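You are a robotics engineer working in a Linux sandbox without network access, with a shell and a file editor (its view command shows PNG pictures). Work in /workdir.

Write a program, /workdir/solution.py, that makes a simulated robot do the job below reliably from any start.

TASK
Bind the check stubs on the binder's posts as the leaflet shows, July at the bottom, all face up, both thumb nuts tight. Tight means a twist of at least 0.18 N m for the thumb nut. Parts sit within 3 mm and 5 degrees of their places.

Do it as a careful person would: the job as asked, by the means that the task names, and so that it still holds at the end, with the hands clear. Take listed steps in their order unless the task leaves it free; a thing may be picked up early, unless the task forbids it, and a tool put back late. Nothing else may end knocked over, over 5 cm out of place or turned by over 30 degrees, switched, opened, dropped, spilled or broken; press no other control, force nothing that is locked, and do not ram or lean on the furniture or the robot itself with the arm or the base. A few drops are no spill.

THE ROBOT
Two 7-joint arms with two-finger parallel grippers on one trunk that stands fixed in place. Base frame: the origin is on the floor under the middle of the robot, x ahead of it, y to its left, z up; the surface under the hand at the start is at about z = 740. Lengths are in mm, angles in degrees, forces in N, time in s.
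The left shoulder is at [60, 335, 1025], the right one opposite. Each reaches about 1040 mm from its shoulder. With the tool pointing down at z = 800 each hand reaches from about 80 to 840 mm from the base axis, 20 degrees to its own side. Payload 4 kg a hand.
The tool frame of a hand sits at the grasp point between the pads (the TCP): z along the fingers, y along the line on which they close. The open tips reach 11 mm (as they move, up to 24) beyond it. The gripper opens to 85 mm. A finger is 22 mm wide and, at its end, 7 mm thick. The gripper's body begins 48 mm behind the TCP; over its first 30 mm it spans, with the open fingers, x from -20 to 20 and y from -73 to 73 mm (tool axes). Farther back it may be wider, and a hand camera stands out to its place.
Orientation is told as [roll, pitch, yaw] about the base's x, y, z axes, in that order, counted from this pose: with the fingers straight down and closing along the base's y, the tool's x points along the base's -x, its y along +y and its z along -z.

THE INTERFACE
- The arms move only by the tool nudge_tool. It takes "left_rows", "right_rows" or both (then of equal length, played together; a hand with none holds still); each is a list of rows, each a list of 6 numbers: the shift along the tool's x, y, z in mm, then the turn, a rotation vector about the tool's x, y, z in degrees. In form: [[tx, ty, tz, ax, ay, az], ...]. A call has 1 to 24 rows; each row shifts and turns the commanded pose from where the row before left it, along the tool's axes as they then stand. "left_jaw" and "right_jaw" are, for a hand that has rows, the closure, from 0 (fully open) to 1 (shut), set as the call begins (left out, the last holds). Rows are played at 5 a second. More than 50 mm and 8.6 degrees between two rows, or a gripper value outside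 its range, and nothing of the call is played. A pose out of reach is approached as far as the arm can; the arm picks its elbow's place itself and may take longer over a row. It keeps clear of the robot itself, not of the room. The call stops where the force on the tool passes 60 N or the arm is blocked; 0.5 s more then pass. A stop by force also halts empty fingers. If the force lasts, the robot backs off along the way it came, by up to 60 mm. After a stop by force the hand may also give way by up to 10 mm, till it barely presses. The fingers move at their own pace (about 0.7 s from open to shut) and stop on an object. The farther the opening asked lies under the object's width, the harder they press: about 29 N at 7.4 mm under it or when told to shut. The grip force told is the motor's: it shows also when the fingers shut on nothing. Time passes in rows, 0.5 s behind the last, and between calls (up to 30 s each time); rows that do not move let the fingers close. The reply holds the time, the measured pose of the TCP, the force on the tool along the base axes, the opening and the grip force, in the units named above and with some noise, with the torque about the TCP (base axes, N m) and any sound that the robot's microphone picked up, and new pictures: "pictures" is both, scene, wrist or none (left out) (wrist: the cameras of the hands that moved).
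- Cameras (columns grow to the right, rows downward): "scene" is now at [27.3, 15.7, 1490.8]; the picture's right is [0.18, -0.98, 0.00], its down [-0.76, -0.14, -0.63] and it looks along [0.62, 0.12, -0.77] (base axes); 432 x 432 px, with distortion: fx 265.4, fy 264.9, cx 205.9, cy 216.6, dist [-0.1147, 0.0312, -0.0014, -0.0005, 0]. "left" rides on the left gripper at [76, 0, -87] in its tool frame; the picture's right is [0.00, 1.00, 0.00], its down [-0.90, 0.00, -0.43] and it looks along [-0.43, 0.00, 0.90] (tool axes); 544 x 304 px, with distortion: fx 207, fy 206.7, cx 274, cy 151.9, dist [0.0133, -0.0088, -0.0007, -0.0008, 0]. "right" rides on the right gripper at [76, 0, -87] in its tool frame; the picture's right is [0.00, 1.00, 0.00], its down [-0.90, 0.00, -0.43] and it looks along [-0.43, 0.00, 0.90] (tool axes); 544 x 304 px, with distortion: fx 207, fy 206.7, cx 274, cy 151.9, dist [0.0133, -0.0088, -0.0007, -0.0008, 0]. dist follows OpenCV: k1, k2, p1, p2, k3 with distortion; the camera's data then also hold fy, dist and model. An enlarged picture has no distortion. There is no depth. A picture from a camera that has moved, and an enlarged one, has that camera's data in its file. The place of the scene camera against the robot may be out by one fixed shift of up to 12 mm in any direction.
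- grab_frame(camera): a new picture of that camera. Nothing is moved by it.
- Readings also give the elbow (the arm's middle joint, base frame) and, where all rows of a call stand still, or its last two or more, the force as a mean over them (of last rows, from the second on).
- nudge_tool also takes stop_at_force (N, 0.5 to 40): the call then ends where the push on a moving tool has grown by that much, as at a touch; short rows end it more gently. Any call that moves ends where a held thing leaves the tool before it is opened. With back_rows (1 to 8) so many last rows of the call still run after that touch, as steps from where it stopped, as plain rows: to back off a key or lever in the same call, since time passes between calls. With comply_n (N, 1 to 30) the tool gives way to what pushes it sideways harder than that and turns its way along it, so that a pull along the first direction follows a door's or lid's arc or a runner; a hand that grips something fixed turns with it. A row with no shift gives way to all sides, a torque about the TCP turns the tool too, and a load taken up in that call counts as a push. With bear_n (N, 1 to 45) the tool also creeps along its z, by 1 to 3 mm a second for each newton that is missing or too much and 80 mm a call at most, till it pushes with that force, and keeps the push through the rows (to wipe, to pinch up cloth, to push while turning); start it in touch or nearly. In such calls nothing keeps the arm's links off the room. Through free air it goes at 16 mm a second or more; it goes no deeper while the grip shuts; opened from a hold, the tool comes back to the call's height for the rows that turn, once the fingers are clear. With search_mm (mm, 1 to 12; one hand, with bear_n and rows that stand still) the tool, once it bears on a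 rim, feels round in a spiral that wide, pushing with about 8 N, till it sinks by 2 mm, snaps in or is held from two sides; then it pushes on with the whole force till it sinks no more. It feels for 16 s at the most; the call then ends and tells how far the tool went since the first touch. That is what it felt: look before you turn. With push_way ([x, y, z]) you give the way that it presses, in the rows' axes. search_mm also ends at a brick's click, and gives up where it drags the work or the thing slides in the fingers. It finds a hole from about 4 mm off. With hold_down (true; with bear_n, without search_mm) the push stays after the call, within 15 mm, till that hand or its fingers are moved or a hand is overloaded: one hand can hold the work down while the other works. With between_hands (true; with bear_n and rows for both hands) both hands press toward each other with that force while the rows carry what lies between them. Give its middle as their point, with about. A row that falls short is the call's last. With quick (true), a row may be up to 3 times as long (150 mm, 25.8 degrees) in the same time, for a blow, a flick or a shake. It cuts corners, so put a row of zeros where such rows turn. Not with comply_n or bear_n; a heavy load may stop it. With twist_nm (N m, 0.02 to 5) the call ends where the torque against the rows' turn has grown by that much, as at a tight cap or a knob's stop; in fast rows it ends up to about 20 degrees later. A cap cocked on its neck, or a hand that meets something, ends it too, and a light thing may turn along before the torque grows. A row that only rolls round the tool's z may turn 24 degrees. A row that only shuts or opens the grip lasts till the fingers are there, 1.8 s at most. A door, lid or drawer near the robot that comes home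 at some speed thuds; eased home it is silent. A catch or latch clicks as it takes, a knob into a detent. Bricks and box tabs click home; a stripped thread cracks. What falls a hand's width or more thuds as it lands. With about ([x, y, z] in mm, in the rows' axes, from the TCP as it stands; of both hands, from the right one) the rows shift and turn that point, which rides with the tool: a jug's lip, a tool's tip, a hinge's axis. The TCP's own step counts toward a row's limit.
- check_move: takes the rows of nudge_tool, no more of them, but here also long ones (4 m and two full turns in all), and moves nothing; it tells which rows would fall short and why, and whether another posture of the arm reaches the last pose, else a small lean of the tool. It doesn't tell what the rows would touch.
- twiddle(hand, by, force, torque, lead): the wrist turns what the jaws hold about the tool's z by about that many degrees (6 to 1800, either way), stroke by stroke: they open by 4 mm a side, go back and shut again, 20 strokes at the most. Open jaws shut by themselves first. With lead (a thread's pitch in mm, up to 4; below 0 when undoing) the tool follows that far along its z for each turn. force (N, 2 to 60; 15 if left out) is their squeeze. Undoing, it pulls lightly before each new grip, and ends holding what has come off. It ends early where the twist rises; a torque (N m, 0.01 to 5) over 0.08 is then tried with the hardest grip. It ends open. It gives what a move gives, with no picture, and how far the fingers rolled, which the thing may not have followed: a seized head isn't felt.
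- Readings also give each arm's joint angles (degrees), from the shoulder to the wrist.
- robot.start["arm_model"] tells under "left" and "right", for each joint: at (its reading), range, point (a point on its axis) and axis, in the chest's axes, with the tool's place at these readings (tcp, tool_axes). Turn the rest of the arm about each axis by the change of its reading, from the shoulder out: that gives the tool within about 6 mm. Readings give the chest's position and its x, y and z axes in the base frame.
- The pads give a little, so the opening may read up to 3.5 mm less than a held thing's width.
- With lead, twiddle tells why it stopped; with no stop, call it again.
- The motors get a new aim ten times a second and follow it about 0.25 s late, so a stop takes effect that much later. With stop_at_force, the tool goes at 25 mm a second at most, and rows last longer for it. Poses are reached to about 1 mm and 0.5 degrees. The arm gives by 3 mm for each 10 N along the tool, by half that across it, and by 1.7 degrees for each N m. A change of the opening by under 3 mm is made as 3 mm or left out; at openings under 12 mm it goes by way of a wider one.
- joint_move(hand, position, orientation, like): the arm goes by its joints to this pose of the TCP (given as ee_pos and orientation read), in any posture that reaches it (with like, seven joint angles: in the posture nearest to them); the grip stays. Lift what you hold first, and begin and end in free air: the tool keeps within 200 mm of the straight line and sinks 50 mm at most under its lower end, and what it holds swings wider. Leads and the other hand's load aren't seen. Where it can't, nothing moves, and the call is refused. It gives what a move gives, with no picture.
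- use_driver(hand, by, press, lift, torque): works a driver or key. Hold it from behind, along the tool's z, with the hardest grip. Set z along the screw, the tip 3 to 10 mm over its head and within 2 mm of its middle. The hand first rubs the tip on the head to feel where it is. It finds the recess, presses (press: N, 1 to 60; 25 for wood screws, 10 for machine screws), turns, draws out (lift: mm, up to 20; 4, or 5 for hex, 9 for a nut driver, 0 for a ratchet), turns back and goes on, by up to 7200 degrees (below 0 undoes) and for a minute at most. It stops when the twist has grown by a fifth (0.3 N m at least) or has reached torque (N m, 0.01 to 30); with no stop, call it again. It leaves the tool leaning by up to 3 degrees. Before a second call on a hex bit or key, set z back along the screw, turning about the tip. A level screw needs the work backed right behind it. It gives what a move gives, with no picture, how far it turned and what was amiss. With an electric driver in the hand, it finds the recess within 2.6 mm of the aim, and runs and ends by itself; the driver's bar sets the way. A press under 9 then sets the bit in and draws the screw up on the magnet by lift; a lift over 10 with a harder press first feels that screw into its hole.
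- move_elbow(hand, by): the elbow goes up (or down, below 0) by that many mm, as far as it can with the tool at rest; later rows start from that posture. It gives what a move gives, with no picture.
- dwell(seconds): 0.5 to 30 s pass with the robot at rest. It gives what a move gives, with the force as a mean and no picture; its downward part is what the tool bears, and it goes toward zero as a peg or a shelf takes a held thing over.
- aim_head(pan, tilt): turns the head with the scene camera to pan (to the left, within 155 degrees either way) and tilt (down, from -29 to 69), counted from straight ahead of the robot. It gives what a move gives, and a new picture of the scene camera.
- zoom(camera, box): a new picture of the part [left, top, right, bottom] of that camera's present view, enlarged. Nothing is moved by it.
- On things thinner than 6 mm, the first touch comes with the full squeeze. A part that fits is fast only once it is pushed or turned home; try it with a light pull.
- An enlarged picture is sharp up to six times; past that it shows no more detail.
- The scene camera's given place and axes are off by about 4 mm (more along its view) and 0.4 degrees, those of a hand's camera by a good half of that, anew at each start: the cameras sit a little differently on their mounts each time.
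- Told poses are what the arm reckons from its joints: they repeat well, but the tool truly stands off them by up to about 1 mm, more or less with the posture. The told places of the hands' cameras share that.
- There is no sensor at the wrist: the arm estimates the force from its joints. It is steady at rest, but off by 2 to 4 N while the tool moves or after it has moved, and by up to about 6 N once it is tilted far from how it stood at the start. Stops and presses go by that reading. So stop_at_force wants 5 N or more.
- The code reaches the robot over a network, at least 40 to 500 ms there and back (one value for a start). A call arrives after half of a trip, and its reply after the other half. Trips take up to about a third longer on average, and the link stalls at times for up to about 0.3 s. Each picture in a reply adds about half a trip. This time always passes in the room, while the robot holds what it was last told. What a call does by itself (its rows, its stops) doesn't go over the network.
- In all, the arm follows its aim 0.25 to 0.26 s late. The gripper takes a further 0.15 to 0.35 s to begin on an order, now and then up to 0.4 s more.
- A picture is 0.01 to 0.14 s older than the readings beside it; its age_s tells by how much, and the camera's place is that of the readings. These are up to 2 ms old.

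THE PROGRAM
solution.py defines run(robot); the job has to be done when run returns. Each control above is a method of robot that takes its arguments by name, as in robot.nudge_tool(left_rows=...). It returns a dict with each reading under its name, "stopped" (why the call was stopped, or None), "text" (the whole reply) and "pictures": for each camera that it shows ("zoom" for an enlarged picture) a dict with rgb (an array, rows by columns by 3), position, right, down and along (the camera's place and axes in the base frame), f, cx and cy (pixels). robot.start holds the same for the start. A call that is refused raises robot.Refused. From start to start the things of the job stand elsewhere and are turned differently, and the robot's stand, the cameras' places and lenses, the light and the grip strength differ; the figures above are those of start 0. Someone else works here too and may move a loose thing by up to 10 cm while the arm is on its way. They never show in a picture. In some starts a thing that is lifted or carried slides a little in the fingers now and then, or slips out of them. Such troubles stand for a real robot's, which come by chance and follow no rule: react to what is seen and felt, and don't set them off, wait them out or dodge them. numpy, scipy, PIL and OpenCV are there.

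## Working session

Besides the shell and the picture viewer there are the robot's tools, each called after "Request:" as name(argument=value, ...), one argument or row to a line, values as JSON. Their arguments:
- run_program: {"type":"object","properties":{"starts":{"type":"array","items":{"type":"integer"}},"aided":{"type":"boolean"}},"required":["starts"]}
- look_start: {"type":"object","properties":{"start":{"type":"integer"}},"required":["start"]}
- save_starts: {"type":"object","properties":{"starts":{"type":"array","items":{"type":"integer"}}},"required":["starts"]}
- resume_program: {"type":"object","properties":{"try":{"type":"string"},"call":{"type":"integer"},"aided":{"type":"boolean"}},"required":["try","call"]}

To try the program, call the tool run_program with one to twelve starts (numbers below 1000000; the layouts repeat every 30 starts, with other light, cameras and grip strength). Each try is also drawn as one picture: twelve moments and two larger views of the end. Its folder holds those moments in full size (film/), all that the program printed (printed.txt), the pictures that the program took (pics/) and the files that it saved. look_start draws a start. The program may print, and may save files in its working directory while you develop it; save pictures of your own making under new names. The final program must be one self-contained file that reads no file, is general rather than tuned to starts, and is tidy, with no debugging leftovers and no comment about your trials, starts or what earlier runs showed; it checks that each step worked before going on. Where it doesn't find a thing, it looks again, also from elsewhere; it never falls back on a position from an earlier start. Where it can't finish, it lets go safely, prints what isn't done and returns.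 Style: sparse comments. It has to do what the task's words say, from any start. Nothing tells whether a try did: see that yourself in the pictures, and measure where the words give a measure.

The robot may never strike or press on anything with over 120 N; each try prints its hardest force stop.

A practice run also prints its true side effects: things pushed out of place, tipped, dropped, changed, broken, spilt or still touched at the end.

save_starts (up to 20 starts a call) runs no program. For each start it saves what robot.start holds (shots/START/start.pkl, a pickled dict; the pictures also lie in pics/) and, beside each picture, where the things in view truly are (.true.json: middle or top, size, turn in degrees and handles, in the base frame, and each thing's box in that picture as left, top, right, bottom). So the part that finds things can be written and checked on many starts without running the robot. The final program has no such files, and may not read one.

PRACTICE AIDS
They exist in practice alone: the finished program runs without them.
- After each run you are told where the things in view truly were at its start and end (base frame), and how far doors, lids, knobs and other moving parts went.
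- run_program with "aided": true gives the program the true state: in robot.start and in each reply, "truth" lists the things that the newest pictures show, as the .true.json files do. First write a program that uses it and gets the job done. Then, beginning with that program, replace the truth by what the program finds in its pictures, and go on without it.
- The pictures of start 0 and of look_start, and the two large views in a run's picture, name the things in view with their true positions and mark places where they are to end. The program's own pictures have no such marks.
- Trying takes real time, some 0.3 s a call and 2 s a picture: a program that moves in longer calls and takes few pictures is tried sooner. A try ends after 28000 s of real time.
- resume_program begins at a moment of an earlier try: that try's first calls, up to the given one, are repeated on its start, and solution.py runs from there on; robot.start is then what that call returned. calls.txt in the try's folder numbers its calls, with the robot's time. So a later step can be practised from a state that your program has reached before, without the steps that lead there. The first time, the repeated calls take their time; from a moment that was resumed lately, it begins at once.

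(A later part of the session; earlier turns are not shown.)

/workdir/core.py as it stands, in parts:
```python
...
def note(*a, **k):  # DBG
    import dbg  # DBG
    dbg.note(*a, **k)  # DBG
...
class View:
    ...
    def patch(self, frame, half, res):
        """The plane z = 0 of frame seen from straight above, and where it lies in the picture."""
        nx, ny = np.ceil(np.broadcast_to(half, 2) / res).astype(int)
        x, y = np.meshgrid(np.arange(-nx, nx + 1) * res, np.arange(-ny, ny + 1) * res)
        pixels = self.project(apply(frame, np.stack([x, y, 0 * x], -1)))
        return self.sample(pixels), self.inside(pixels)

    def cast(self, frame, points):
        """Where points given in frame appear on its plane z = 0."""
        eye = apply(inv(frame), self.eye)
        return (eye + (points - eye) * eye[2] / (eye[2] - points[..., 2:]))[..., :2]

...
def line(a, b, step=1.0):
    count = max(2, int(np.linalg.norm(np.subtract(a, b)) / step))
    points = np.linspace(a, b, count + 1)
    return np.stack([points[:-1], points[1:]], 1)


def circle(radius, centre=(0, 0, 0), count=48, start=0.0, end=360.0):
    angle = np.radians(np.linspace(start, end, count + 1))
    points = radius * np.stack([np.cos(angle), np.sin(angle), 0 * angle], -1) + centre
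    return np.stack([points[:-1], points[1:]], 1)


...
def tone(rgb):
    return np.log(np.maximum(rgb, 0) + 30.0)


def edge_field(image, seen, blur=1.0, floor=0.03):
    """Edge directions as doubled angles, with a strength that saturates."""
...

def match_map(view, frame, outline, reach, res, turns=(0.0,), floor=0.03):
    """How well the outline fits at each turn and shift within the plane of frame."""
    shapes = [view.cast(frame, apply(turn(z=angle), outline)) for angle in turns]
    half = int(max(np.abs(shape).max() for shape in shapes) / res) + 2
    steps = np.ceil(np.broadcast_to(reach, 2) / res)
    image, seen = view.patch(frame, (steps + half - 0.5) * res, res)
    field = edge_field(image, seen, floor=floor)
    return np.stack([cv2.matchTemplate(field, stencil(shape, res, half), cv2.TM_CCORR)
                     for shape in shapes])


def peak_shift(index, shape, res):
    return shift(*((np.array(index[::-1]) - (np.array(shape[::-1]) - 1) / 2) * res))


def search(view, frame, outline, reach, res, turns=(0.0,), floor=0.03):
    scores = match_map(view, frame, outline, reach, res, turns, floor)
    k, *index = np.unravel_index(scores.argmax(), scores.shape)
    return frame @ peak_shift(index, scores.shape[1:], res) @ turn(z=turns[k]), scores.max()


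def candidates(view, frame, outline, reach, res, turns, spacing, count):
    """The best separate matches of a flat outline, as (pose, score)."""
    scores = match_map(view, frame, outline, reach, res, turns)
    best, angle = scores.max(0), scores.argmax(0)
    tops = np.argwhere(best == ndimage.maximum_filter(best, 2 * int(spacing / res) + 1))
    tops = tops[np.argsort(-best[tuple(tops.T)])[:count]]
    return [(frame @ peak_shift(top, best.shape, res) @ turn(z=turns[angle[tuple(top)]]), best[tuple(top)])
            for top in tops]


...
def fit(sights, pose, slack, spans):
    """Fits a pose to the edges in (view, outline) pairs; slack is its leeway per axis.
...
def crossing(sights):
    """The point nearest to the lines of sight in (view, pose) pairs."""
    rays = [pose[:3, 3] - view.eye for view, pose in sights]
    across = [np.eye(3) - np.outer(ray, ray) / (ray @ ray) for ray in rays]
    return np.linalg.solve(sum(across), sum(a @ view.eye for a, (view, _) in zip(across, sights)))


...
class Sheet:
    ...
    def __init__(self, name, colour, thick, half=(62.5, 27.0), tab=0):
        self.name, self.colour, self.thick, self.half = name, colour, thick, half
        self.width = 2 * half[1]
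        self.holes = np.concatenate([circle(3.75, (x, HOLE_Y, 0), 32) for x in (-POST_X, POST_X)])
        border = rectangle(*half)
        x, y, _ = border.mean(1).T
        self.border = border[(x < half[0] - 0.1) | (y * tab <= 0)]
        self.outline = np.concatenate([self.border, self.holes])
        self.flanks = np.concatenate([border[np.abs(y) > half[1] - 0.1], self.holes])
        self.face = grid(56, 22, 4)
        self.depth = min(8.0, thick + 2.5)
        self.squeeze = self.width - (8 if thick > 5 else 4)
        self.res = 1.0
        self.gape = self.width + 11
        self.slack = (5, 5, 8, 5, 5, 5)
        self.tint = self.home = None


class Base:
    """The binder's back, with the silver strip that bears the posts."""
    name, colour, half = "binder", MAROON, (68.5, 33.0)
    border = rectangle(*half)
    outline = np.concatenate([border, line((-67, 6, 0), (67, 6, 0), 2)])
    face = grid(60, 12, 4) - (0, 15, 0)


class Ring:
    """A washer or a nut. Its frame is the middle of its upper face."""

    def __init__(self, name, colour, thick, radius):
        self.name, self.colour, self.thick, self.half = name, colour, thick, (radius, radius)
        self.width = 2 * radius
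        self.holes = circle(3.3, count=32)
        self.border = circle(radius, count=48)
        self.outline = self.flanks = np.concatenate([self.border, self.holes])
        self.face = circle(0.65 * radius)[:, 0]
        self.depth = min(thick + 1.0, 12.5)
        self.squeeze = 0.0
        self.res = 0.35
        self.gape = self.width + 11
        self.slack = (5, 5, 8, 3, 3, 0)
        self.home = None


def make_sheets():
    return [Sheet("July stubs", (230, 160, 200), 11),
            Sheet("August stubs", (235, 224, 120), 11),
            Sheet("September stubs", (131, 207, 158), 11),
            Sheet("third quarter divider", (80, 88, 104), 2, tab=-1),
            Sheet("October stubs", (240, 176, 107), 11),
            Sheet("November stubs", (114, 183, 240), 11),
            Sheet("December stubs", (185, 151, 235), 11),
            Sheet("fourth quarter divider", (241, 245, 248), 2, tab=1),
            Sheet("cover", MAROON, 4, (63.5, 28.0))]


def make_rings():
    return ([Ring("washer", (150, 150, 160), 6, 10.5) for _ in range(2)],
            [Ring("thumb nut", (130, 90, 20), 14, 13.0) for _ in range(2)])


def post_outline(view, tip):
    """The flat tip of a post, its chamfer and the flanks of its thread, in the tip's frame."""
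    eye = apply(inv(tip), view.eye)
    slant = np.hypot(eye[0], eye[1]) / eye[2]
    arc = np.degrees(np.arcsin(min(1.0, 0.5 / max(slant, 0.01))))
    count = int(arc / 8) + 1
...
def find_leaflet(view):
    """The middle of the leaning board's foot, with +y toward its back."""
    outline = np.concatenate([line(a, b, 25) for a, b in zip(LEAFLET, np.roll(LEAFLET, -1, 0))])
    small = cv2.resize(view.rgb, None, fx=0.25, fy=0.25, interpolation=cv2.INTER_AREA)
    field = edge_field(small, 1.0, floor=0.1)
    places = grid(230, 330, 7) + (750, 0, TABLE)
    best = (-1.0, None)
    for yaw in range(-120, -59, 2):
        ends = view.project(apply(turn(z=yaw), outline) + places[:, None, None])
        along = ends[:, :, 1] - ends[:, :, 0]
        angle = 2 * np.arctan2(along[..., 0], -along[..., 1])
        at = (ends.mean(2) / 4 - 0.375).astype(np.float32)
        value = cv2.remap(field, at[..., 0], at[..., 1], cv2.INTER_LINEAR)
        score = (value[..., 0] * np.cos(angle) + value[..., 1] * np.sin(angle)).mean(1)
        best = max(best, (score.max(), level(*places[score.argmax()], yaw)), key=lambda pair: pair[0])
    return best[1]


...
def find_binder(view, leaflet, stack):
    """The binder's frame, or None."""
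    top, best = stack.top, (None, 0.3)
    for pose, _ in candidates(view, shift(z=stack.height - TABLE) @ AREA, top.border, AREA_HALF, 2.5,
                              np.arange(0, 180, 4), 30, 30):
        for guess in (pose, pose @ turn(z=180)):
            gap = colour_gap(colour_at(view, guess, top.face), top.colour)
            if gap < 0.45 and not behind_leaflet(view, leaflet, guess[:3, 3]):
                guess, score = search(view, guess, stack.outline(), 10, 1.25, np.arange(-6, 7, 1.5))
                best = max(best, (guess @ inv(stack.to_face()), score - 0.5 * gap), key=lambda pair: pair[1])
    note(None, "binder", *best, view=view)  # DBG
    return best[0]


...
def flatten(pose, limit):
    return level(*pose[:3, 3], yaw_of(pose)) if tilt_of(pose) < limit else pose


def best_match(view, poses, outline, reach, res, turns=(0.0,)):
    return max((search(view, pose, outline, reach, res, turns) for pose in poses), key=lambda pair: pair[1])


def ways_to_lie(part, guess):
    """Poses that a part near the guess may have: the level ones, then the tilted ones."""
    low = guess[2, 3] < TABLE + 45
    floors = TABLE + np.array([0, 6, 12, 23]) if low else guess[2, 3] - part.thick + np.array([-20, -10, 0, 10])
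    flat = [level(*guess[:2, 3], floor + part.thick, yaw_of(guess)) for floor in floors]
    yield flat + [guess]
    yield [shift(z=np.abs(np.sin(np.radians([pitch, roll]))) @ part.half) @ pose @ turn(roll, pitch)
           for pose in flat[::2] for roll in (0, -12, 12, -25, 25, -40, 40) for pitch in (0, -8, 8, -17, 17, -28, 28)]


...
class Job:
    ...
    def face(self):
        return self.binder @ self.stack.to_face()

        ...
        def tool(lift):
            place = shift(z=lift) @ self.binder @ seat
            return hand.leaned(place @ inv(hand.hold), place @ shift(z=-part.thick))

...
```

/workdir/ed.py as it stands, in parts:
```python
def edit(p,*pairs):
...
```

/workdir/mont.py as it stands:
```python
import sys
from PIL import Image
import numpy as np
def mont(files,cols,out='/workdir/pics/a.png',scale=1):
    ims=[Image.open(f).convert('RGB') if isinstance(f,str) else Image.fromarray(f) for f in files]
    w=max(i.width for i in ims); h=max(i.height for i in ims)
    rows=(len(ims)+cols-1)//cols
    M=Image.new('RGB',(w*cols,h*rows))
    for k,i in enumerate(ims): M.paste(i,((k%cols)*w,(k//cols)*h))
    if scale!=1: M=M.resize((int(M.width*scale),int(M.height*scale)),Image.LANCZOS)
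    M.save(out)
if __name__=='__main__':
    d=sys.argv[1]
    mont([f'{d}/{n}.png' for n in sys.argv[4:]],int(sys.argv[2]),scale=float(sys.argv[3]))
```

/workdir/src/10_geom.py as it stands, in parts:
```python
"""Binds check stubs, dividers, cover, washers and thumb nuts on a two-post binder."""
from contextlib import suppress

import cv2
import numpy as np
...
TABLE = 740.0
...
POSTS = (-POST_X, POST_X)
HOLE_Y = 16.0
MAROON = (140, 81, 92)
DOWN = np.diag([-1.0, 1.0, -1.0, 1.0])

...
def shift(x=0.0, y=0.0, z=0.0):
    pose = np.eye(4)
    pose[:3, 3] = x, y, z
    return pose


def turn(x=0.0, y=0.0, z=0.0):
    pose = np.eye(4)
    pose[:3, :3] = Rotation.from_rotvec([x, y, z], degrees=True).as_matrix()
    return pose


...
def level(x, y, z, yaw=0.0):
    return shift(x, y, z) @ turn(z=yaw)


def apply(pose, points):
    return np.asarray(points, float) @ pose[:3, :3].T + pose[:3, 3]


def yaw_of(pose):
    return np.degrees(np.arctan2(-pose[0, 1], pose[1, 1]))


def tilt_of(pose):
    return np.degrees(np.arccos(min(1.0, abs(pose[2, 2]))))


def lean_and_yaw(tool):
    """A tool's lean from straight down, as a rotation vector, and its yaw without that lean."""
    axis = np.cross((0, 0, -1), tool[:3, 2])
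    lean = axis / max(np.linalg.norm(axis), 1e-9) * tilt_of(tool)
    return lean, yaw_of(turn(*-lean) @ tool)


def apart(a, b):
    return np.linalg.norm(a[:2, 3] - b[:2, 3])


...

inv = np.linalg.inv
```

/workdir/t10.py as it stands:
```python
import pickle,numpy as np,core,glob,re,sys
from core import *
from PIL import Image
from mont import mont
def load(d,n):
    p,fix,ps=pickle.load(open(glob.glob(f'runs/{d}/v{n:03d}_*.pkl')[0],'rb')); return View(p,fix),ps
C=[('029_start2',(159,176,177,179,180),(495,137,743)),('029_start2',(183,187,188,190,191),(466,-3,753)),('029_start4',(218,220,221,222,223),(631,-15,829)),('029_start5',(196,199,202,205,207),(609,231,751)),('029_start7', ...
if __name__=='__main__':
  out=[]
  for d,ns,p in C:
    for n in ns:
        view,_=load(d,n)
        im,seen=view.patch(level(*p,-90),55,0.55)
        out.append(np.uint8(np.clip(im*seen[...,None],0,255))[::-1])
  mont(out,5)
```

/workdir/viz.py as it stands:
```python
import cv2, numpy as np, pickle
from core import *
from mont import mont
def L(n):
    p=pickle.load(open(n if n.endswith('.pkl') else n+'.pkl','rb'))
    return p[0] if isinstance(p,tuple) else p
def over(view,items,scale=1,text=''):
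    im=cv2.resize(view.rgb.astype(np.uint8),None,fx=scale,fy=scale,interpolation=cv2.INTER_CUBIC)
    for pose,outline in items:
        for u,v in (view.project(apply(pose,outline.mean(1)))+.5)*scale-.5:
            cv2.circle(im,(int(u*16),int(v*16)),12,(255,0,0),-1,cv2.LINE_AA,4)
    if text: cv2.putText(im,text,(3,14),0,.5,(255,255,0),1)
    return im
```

View /workdir/pics/a.png

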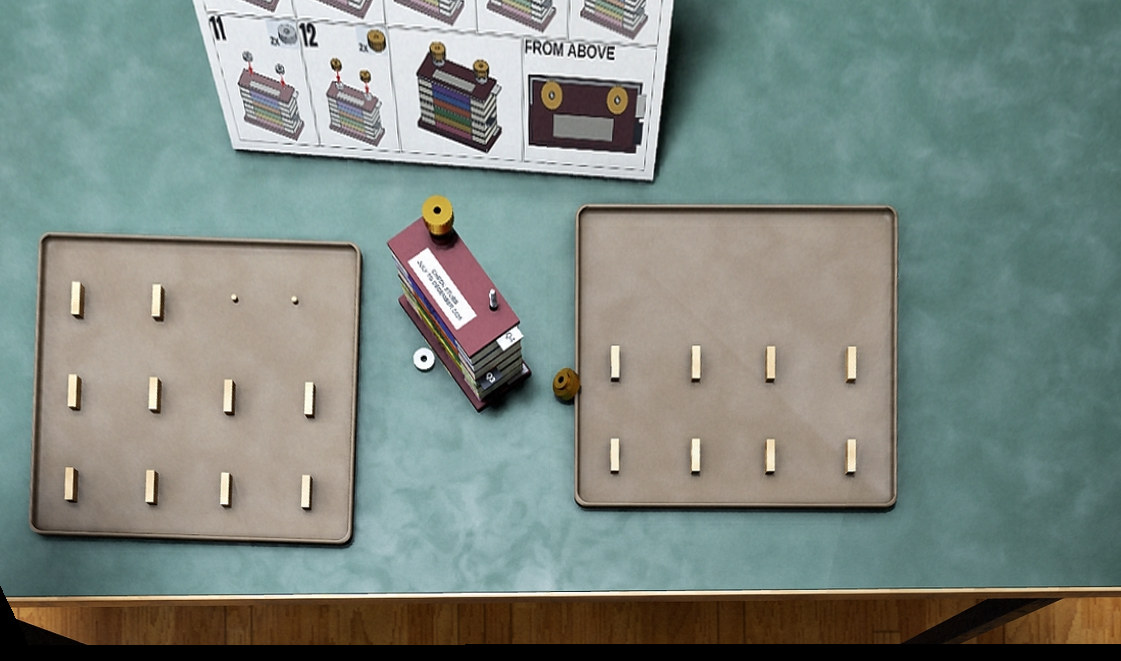

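```bash
cd /workdir && rm -rf src_v2 && cp -r src src_v2
python - <<'E'
from ed import edit
edit('10_geom.py',
('''    axis = np.cross((0, 0, -1), tool[:3, 2])
    lean = axis / max(np.linalg.norm(axis), 1e-9) * tilt_of(tool)
''','''    x, y, z = tool[:3, 2]
    lean = np.array([y, -x, 0]) / max(np.hypot(x, y), 1e-9) * np.degrees(np.arctan2(np.hypot(x, y), -z))
'''),
('''inv = np.linalg.inv
''','''inv = np.linalg.inv
first, second = itemgetter(0), itemgetter(1)
'''),
('''from contextlib import suppress
''','''from contextlib import suppress
from operator import itemgetter
'''),
('''HOLE_Y = 16.0
''','''HOLE_Y = 16.0
ON_EDGE = 58.0
'''))
edit('20_view.py',
(('def search(view','def candidates'),'''def search(view, pose, outline, reach, res, turns=(0.0,)):
    """The best match of an outline that is slid and turned level from the pose, with its score."""
    frame = level(*pose[:3, 3], yaw_of(pose))
    tilt = inv(frame) @ pose
    scores = match_map(view, frame, apply(tilt, outline), reach, res, turns)
    k, *index = np.unravel_index(scores.argmax(), scores.shape)
    return frame @ peak_shift(index, scores.shape[1:], res) @ turn(z=turns[k]) @ tilt, scores.max()


'''),
('def match_map(view, frame, outline, reach, res, turns=(0.0,), floor=0.03):','def match_map(view, frame, outline, reach, res, turns):'),
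('edge_field(image, seen, floor=floor)','edge_field(image, seen)'))
edit('30_things.py',
('''        self.slack = (5, 5, 8, 5, 5, 5)
        self.tint = self.home = None
''','''        self.slack = (5, 5, 8, 5, 5, 5)
        self.tint = self.home = None

    def edges(self, view, pose):
        return self.outline

    def ways_to_lie(self, guess):
        """Poses that it may have near the guess: the level ones, then the tilted ones."""
        flat = resting(self, guess)
        yield flat + [guess]
        yield [shift(z=np.abs(np.sin(np.radians([pitch, roll]))) @ self.half) @ pose @ turn(roll, pitch)
               for pose in flat[::2] for roll in (0, -12, 12, -25, 25, -40, 40, -57, 57)
               for pitch in (0, -8, 8, -17, 17, -28, 28, -40, 40) if np.hypot(roll, pitch) < 60]
'''),
(('class Ring:','def make_sheets'),'''class Ring:
    """A washer or a nut, of tiers (radius, top, bottom). Its frame is the middle of its upper face."""

    def __init__(self, name, colour, *tiers):
        radius, self.thick = tiers[0][0], -tiers[-1][2]
        self.name, self.colour, self.tiers, self.half = name, colour, tiers, (radius, radius)
        self.width = 2 * radius
        self.holes = circle(3.3, count=32)
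        self.border = circle(radius, count=48)
        self.outline = self.flanks = np.concatenate([self.border, self.holes])
        self.face = circle(0.65 * radius)[:, 0]
        self.depth = min(self.thick + 1.0, 12.5)
        self.squeeze = 0.0
        self.res = 0.35
        self.gape = self.width + 11
        self.slack = (5, 5, 8, 6, 6, 0)
        self.tint, self.home = colour, None

    def edges(self, view, pose):
        """The edges that the camera sees."""
        toward = unit(apply(inv(pose), view.eye))
        side = unit(np.cross(toward, (0, 0, 1)))
        pieces = [self.holes, self.holes - (0, 0, self.thick)]
        for radius, top, bottom in self.tiers:
            pieces += [circle(radius, (0, 0, z)) for z in (top, bottom)]
            pieces += [line(k * side + (0, 0, top), k * side + (0, 0, bottom), 1.5) for k in (-radius, radius)]
        edges = np.concatenate(pieces)
        x, y, z = (edges.mean(1) + np.arange(0.5, 28, 0.5)[:, None, None] * toward).T
        hidden = np.any([(np.hypot(x, y) < radius + 0.1 * (z < top - 1.5) * (z > bottom + 1.5) - 0.2)
                         & (z < top - 0.1) & (z > bottom + 0.1) for radius, top, bottom in self.tiers], (0, 2))
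        return edges[~hidden & (np.abs(unit(edges[:, 1] - edges[:, 0]) @ toward) < 0.9)]

    def ways_to_lie(self, guess):
        """Poses that it may have near the guess: the level ones, then the tilted ones."""
        flat, middle = resting(self, guess), shift(z=-self.thick / 2)
        sided = len(self.tiers) > 1
        yield flat + [other_side(self, pose) for pose in flat if sided] + [guess]
        yield [flat[1] @ middle @ turn(z=bearing) @ turn(x=tilt) @ inv(middle) for bearing in range(0, 360, 20)
               for tilt in (20, 35, 50, 70, 90) + (110, 130, 145, 160) * sided]


def resting(part, guess):
    """Level poses at the heights that a part near the guess may have."""
    low = guess[2, 3] < TABLE + 45
    floors = TABLE + np.array([0, 6, 12, 23]) if low else guess[2, 3] - part.thick + np.array([-10, 0, 10, -20])
    return [level(*guess[:2, 3], floor + part.thick, yaw_of(guess)) for floor in floors]


def other_side(part, pose):
    return pose @ shift(z=-part.thick) @ turn(y=180)


'''),
('''Ring("washer", (150, 150, 160), 6, 10.5)''','''Ring("washer", (150, 150, 160), (10.5, 0, -6))'''),
('''Ring("thumb nut", (130, 90, 20), 14, 13.0)''','''Ring("thumb nut", (130, 90, 20), (13, 0, -9), (8, -9, -14))'''))
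edit('30_things.py',('radius + 0.1 * (z < top - 1.5) * (z > bottom + 1.5) - 0.2','radius - 0.15'))
edit('10_geom.py',('def apart(a, b):','''def unit(vectors):
    return vectors / np.maximum(np.linalg.norm(vectors, axis=-1, keepdims=True), 1e-9)


def apart(a, b):'''))
edit('35_survey.py',
(('def ways_to_lie',None),'''def refine(views, part, guess):
    """Fits a part to one or two views; returns the merit and the pose."""
    sheet = isinstance(part, Sheet)
    poses, turns = ((guess, guess @ turn(z=180)), (-1.5, 0, 1.5)) if sheet else ((guess,), (0,))
    sights = [(view, best_match(view, poses, part.edges(view, guess), 4 if view is views[-1] else 12, part.res, turns)[0])
              for view in views]
    start = pose = sights[-1][1]
    if len(views) > 1 and not sheet:
        start = pose = shift(*crossing(sights) - pose[:3, 3]) @ pose
    for spans in ((4, 3, 2) if sheet else (2, 1), (1, 0.6)):
        pose, quality = fit([(view, part.edges(view, pose)) for view in views], pose, part.slack, spans)
    score = np.mean([search(view, pose, part.edges(view, pose), 1, part.res)[1] for view in views])
    return (quality + score) * (abs(pose[2, 3] - start[2, 3]) < 15), pose


def locate(views, part, guess, reach):
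    """The pose of a part near the guess, or None."""
    sheet, view = isinstance(part, Sheet), views[-1]
    turns = np.r_[-12:13:3, 168:193:3] if sheet else (0,)
    merit, pose = 0.0, None
    for poses in part.ways_to_lie(guess):
        rough = [search(view, way, part.edges(view, way), reach, 1.6 * part.res, turns) for way in poses]
        fits = [refine(views, part, way) for way, _ in sorted(rough, key=second)[-5:]]
        merit, pose = max(fits + [(merit, pose)], key=first)
        note(None, "locate", merit, pose, pose[2, 2])  # DBG
        if merit > 1.4 + 0.2 * (not sheet):
            break
    return pose if merit > (1.4 if sheet else 1.15) else None


def is_printed(view, pose):
    """Whether a sheet shows its printed face."""
    image = tone(view.patch(pose @ shift(0, -6), (36, 9), 0.3)[0]).mean(2)
    detail = cv2.GaussianBlur(image, (0, 0), 1.2) - cv2.GaussianBlur(image, (0, 0), 5)
    note(None, "print", np.percentile(np.abs(detail), 90))  # DBG
    return np.percentile(np.abs(detail), 90) > 0.025


def find_clutter(view, part, pose):
    """A function that tells how close points around a part are to the edges of other things."""
    floor, half, res = level(*apply(pose, (0, 0, -part.thick / 2))), 220, 0.5
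    image, seen = view.patch(floor, half * res, res)
    slope = np.linalg.norm(np.gradient(cv2.GaussianBlur(tone(image), (0, 0), 1.5), axis=(0, 1)), axis=(0, 3))
    edges = seen & (slope > max(0.05, 3.2 * np.median(slope[seen])))
    rims = apply(inv(floor) @ pose, np.r_[part.border[:, 0], part.border[:, 0] - (0, 0, part.thick)])
    own = np.zeros(edges.shape, np.uint8)
    cv2.fillConvexPoly(own, cv2.convexHull(np.int32(view.cast(floor, rims) / res + half + 0.5)), 1)
    edges &= ndimage.distance_transform_edt(1 - own) * res > 3
    edges[0, 0] = True
    nearness = np.clip(1 - ndimage.distance_transform_edt(~edges) * res / 3, 0, 1)

    def clutter(points):
        return ndimage.map_coordinates(nearness, (points - floor[:3, 3])[:, 1::-1].T / res + half, order=1).mean()

    clutter.map = nearness  # DBG
    return clutter


'''),
('key=lambda pair: pair[0]','key=first'),('key=lambda pair: pair[1]','key=second'))
E
python build.py && cat > t12.py <<'E'
import pickle,numpy as np,core,glob,re,sys,time
from core import *
from mont import mont
from t10 import load
from viz import over
LOG=[]
core.note=lambda j,n,*v,**k: LOG.append((n,v))
W,N=make_rings(); S=make_sheets()
pr=[];out=[]
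for d in sorted(glob.glob('runs/02[789]_*')):
    d=d[5:]; name=None
    for l in open(f'runs/{d}/log.txt'):
        m=re.search(r' far (\w+).* v(\d+)',l)
        if m: name,nf=m.group(1),int(m.group(2))
        m=re.search(r' near .* v(\d+)',l)
        if not m: continue
        near,pn=load(d,int(m.group(1))); far,pf=load(d,nf)
        if name in('washer','thumb'):
            ring=W[0] if name=='washer' else N[0]; LOG.clear(); t=time.time()
            p=locate([far],ring,shift(5,-4)@flatten(pf[0],90),34)
            a=[round(v[0],2) for n,v in LOG]; LOG.clear()
            q=None if p is None else locate([far,near],ring,p,12)
            b=[round(v[0],2) for n,v in LOG]
            T=lambda p: None if p is None else round(np.degrees(np.arccos(p[2,2])))
            print(d,nf,name,*a,T(p),'|',*b,T(q),None if q is None else np.round(q[:3,3]-pn[0][:3,3],1),None if q is None else round(q[2,3]-ring.thick,1),round(time.time()-t,1))
        else:
            LOG.clear(); is_printed(near,pn[0]); pr.append((round(float(LOG[0][1][0]),3),name[:4],d[4:]))
pr.sort(); print(pr[:16],len(pr))
E
python t12.py 2>&1 | cut -c1-700
```

```text
027_start0 93 washer 1.9 9 | 1.83 1 [0.  0.  0.1] 743.7 0.3
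027_start0 100 washer 1.88 9 | 1.79 3 [-0.1  0.  -0.2] 742.4 0.3
027_start0 107 thumb 1.76 1 | 1.76 1 [-0.   0.1  0.2] 745.1 0.4
027_start0 114 thumb 1.73 1 | 1.66 1 [0.1 0.  0.2] 744.3 0.4
027_start18 93 washer 1.75 10 | 1.67 1 [ 0.  0. -0.] 744.0 0.3
027_start18 100 washer 1.8 12 | 1.7 1 [ 0.  -0.  -0.1] 740.5 0.3
027_start18 102 washer 1.78 13 | 1.7 1 [ 0.1 -0.1 -0.2] 740.5 0.3
027_start18 104 washer 1.73 3 | 1.69 1 [-0.   0.1  0.1] 740.4 0.3
027_start18 106 washer 1.69 3 | 1.69 1 [ 0.  -0.1 -0.1] 740.6 0.3
027_start18 108 washer 1.77 13 | 1.75 14 [-0.1 -0.1 -1.1] 743.1 0.3
027_start18 110 washer 1.86 3 | 1.85 2 [ 0.1 -0.2 -0.5] 743.5 0.3
027_start18 112 washer 1.85 12 | 1.87 10 [-0.1 -0.4 -1.9] 741.9 0.3
027_start29 93 washer 1.85 2 | 1.85 1 [-0.1  0.1 -0.3] 744.6 0.3
027_start29 100 washer 1.84 3 | 1.77 1 [-0.   0.1  0.1] 739.9 0.3
027_start29 102 washer 1.91 3 | 1.84 0 [ 0.  -0.1 -0.1] 740.4 0.3
027_start29 104 washer 1.87 3 | 1.82 1 [ 0.2 -0.2 -0.4] 740.2 0.3
027_start29 106 washer 1.9 3 | 1.81 2 [ 0.2 -0.3 -0.5] 739.6 0.3
027_start29 108 washer 1.88 3 | 1.82 2 [ 0.  -0.1 -0.2] 740.1 0.3
027_start29 110 washer 1.83 4 | 1.73 2 [ 0.  -0.1 -0.1] 739.5 0.3
027_start29 115 washer 1.87 2 | 1.79 1 [ 0. -0. -0.] 739.5 0.3
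028_start14 93 washer 1.93 7 | 1.88 2 [-0.   0.  -0.1] 743.0 0.3
028_start14 100 washer 1.88 7 | 1.83 0 [0.  0.  0.1] 740.4 0.3
028_start14 107 thumb 1.62 7 | 1.59 1.59 1 [ 0. -0.  0.] 744.3 1.4
028_start14 114 thumb 1.61 7 | 1.61 2 [0.2 0.1 0.4] 745.4 0.4
028_start18 101 washer 1.77 10 | 1.66 3 [-0.  -0.1 -0.2] 743.5 0.3
028_start18 108 washer 1.78 3 | 1.71 1 [ 0.1 -0.1 -0.2] 740.2 0.3
028_start18 115 thumb 1.56 1.56 15 | 1.57 1.57 1 [ 0.1  0.  -0. ] 745.6 3.4
028_start18 122 thumb 1.58 1.64 13 | 1.59 1.59 2 [0.  0.  0.1] 745.0 3.3
028_start18 125 thumb 1.55 1.63 14 | 1.6 1.6 3 [-0.1 -0.  -0.2] 746.3 2.8
028_start29 93 washer 1.83 9 | 1.76 1 [-0.1  0.1 -0.2] 743.8 0.3
028_start29 100 washer 1.89 4 | 1.79 0 [ 0.2 -0.2 -0.4] 740.7 0.3
028_start3 97 washer 1.92 8 | 1.82 6 [ 0.   0.  -0.2] 744.3 0.3
028_start3 104 washer 1.91 8 | 1.81 2 [-0.   0.  -0.1] 745.0 0.3
028_start3 111 thumb 1.67 1 | 1.6 1.6 2 [ 0.5 -0.1  0.9] 744.6 1.4
028_start3 118 thumb 1.57 1.64 14 | 1.56 1.56 1 [0.  0.1 0.1] 743.9 3.2
029_start2 117 washer 1.91 8 | 1.7 4 [-0.2  0.1 -0.6] 741.8 0.3
029_start2 124 washer 1.9 7 | 1.67 3 [-0.4  0.1 -0.2] 743.1 0.3
029_start2 130 washer 1.9 2 | 0.47 0.94 None None None 0.8
029_start2 133 washer 1.9 3 | 0.5 0.85 None None None 0.7
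029_start2 136 washer 1.79 6 | 1.08 1.13 None None None 0.7
029_start2 145 washer 1.89 4 | 0.5 0.96 None None None 0.7
029_start2 148 washer 1.88 5 | 0.48 0.76 None None None 0.8
029_start2 151 washer 1.81 4 | 0.92 1.08 None None None 0.8
029_start2 160 thumb 1.77 2 | 1.61 0 [ 0.1 -0.1  0.2] 744.6 0.4
029_start2 167 thumb 1.76 2 | 1.69 1 [0.3 0.  0.5] 744.7 0.5
029_start2 174 thumb 1.3 1.39 13 | 1.3 1.42 34 [0.  0.6 0.4] 744.7 3.1
029_start2 185 thumb 1.33 1.37 13 | 1.28 1.44 36 [-0.  -1.9 -3.4] 741.6 3.2
029_start4 133 washer 1.68 9 | 1.64 2 [-0.   0.1 -0.1] 744.2 0.3
029_start4 138 washer 1.59 1.71 14 | 1.7 1 [-0.5  0.  -0.9] 745.0 1.2
029_start4 142 washer 1.71 8 | 1.69 2 [ 0.   0.1 -0.1] 744.0 0.3
029_start4 146 washer 1.71 9 | 1.67 3 [-0.2  0.3 -0.8] 743.8 0.3
029_start4 150 washer 1.61 7 | 1.64 1 [-0.1  0.  -0.2] 744.8 0.3
029_start4 154 washer 1.73 1 | 1.52 1.53 5 [ 0.  -0.  -0.1] 746.5 0.7
029_start4 158 washer 1.74 0 | 1.78 2 [-0.   0.  -0.1] 745.3 0.3
029_start4 162 washer 1.71 7 | 1.65 4 [0.  0.2 0.2] 743.6 0.3
029_start4 166 washer 1.69 7 | 1.65 3 [-0.   0.3 -0.7] 743.6 0.3
029_start4 170 washer 1.7 8 | 1.68 3 [ 0.1 -0.2  0.5] 744.1 0.3
029_start4 174 washer 1.69 7 | 1.66 2 [-0.  -0.  -0.1] 743.9 0.3
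029_start4 178 washer 1.77 2 | 1.71 2 [ 0.  0. -0.] 742.9 0.3
029_start4 182 washer 1.76 2 | 1.7 2 [ 0. -0. -0.] 742.9 0.3
029_start4 186 washer 1.57 1.57 5 | 1.69 2 [0.1 0.  0.1] 743.1 1.1
029_start4 190 washer 1.55 1.55 4 | 1.66 4 [0.1 0.  0.1] 742.4 1.1
029_start4 194 washer 1.72 7 | 1.66 2 [ 0.1 -0.1  0.5] 743.7 0.3
029_start4 198 thumb 1.73 1 | 1.68 1 [ 0.1 -0.   0.1] 743.5 0.4
029_start4 202 thumb 1.74 7 | 1.66 4 [-0.   0.1 -0.2] 738.8 0.4
029_start5 170 washer 1.92 8 | 1.85 1 [ 0. -0.  0.] 744.1 0.3
029_start5 177 washer 1.9 7 | 1.86 1 [0.  0.  0.1] 740.8 0.3
029_start5 183 washer 1.75 26 | 1.81 26 [ 0.8 -0.   2.3] 748.1 0.3
029_start5 186 washer 1.78 26 | 1.8 26 [ 1.9 -0.5  8.8] 748.2 0.3
029_start5 189 washer 1.78 26 | 1.71 26 [ 0.9 -0.2  2.8] 748.9 0.3
029_start5 197 washer 1.77 26 | 1.8 26 [ 2.2 -0.4  9.4] 748.5 0.3
029_start5 200 washer 1.78 26 | 1.82 26 [ 2.1 -0.7  9.4] 748.9 0.3
029_start5 203 washer 1.79 26 | 1.72 25 [ 0.8 -0.1  2.5] 748.0 0.3
029_start5 209 washer 1.76 26 | 1.81 27 [ 1.9 -0.2  9.2] 749.0 0.3
029_start5 213 thumb 1.61 8 | 1.6 1.6 1 [-0.  -0.  -0.1] 743.9 1.6
029_start5 221 thumb 1.66 8 | 1.66 2 [0.1 0.  0.1] 745.4 0.5
029_start5 228 thumb 1.6 1 | 1.62 2 [0.  0.  0.1] 744.7 0.4
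029_start6 149 washer 1.89 8 | 1.73 0 [-0.1  0.  -0.2] 740.8 0.3
029_start6 154 washer 1.87 9 | 1.81 0 [ 0.  -0.   0.1] 740.6 0.3
029_start6 162 washer 1.87 9 | 1.83 1 [ 0.   0.1 -0.2] 744.2 0.3
029_start6 169 thumb 1.54 1.57 15 | 1.59 1.59 0 [ 0.  -0.1  0.1] 745.0 3.4
029_start6 174 thumb 1.48 1.59 14 | 1.49 1.49 1 [ 0.   0.  -0.1] 740.1 3.4
029_start6 182 thumb 1.5 1.64 12 | 1.53 1.53 0 [-0. -0. -0.] 744.5 3.2
029_start7 113 washer 1.91 7 | 1.86 2 [-0.   0.  -0.2] 739.0 0.3
029_start7 118 washer 1.91 6 | 1.79 0 [-0.   0.  -0.1] 740.6 0.3
029_start7 122 washer 1.89 8 | 1.78 3 [ 0.2 -0.2 -0.4] 740.2 0.3
029_start7 127 washer 1.9 7 | 1.78 1 [ 0.  -0.  -0.1] 740.6 0.3
029_start7 132 washer 1.89 2 | 1.83 0 [ 0. -0.  0.] 739.6 0.3
029_start7 142 washer 1.9 7 | 1.83 2 [0.  0.  0.1] 740.4 0.3
029_start7 149 thumb 1.63 1 | 1.65 1 [ 0. -0.  0.] 744.8 0.4
029_start7 155 thumb 1.72 1 | 1.6 1.6 1 [ 0.1 -0.   0.1] 741.4 1.4
029_start7 159 thumb 1.73 0 | 1.72 2 [0.2 0.1 0.5] 745.9 0.4
029_start7 167 thumb 1.62 1 | 1.62 1 [ 0.3 -0.3  0.7] 741.1 0.4
[(0.013, 'Dece', 'start6'), (0.015, 'Dece', 'start6'), (0.016, 'Dece', 'start6'), (0.017, 'Dece', 'start6'), (0.017, 'Dece', 'start6'), (0.017, 'thir', 'start3'), (0.017, 'thir', 'start3'), (0.018, 'Dece', 'start6'), (0.018, 'Dece', 'start6'), (0.018, 'thir', 'start3'), (0.019, 'thir', 'start16'), (0.019, 'thir', 'start16'), (0.019, 'thir', 'start3'), (0.02, 'thir', 'start3'), (0.02, 'thir', 'start3'), (0.02, 'thir', 'start3')] 190
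```

```bash
cd /workdir && cat > t13.py <<'E'
import pickle,numpy as np,core,glob,re,sys,time
from core import *
from mont import mont
from t10 import load
from viz import over
LOG=[]
core.note=lambda j,n,*v,**k: LOG.append((n,v))
W,N=make_rings(); S=make_sheets(); out=[]
for d,nf in (('029_start2',174),('029_start2',185),('029_start6',174)):
    far,pf=load(d,nf); near,pn=load(d,nf+1); ring=N[0]
    p=locate([far],ring,flatten(pf[0],90),34); q=locate([far,near],ring,p,12)
    print(q[:3,2],[round(v[0],2) for n,v in LOG]); LOG.clear()
    out+=[over(far,[(q,ring.edges(far,q))]),over(near,[(q,ring.edges(near,q))])]
mont(out,2)
pr=[]
for d in sorted(glob.glob('runs/02[789]_*')):
    d=d[5:]
    for l in open(f'runs/{d}/log.txt'):
        m=re.search(r' far (\w+).* v(\d+)',l)
        if m: name,nf=m.group(1),int(m.group(2))
        m=re.search(r' near .*\] (\S+) (\S+) v(\d+)',l)
        if m and name not in('washer','thumb') and float(m.group(1))>.5 and float(m.group(2))>.5:
            near,pn=load(d,int(m.group(3))); LOG.clear(); is_printed(near,pn[0]); pr.append((round(float(LOG[0][1][0]),3),name[:4],d[2:],m.group(3)))
pr.sort(); print(pr[:18],len(pr))
E
python t13.py
```

```text
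[0.07261287 0.56085382 0.82472442] [np.float32(1.3), np.float32(1.36), np.float32(1.3), np.float32(1.4)]
[-0.00877778  0.58410395  0.8116314 ] [np.float32(1.24), np.float32(1.35), np.float32(1.27), np.float32(1.43)]
[ 0.01314773 -0.02036874  0.99970608] [np.float32(1.48), np.float32(1.58), np.float32(1.49), np.float32(1.49)]
[(0.013, 'Dece', '9_start6', '115'), (0.015, 'Dece', '9_start6', '100'), (0.016, 'Dece', '9_start6', '090'), (0.017, 'Dece', '9_start6', '105'), (0.017, 'Dece', '9_start6', '110'), (0.018, 'Dece', '9_start6', '095'), (0.018, 'Dece', '9_start6', '120'), (0.021, 'thir', '7_start3', '107'), (0.14, 'four', '9_start6', '125'), (0.143, 'four', '9_start6', '133'), (0.15, 'Nove', '9_start6', '076'), (0.156, 'Sept', '9_start6', '044'), (0.162, 'July', '9_start6', '022'), (0.169, 'four', '9_start1', '070'), (0.171, 'Sept', '8_start16', '047'), (0.172, 'four', '9_start1', '068'), (0.175, 'July', '8_start16', '022'), (0.181, 'Sept', '9_start1', '052')] 172
```

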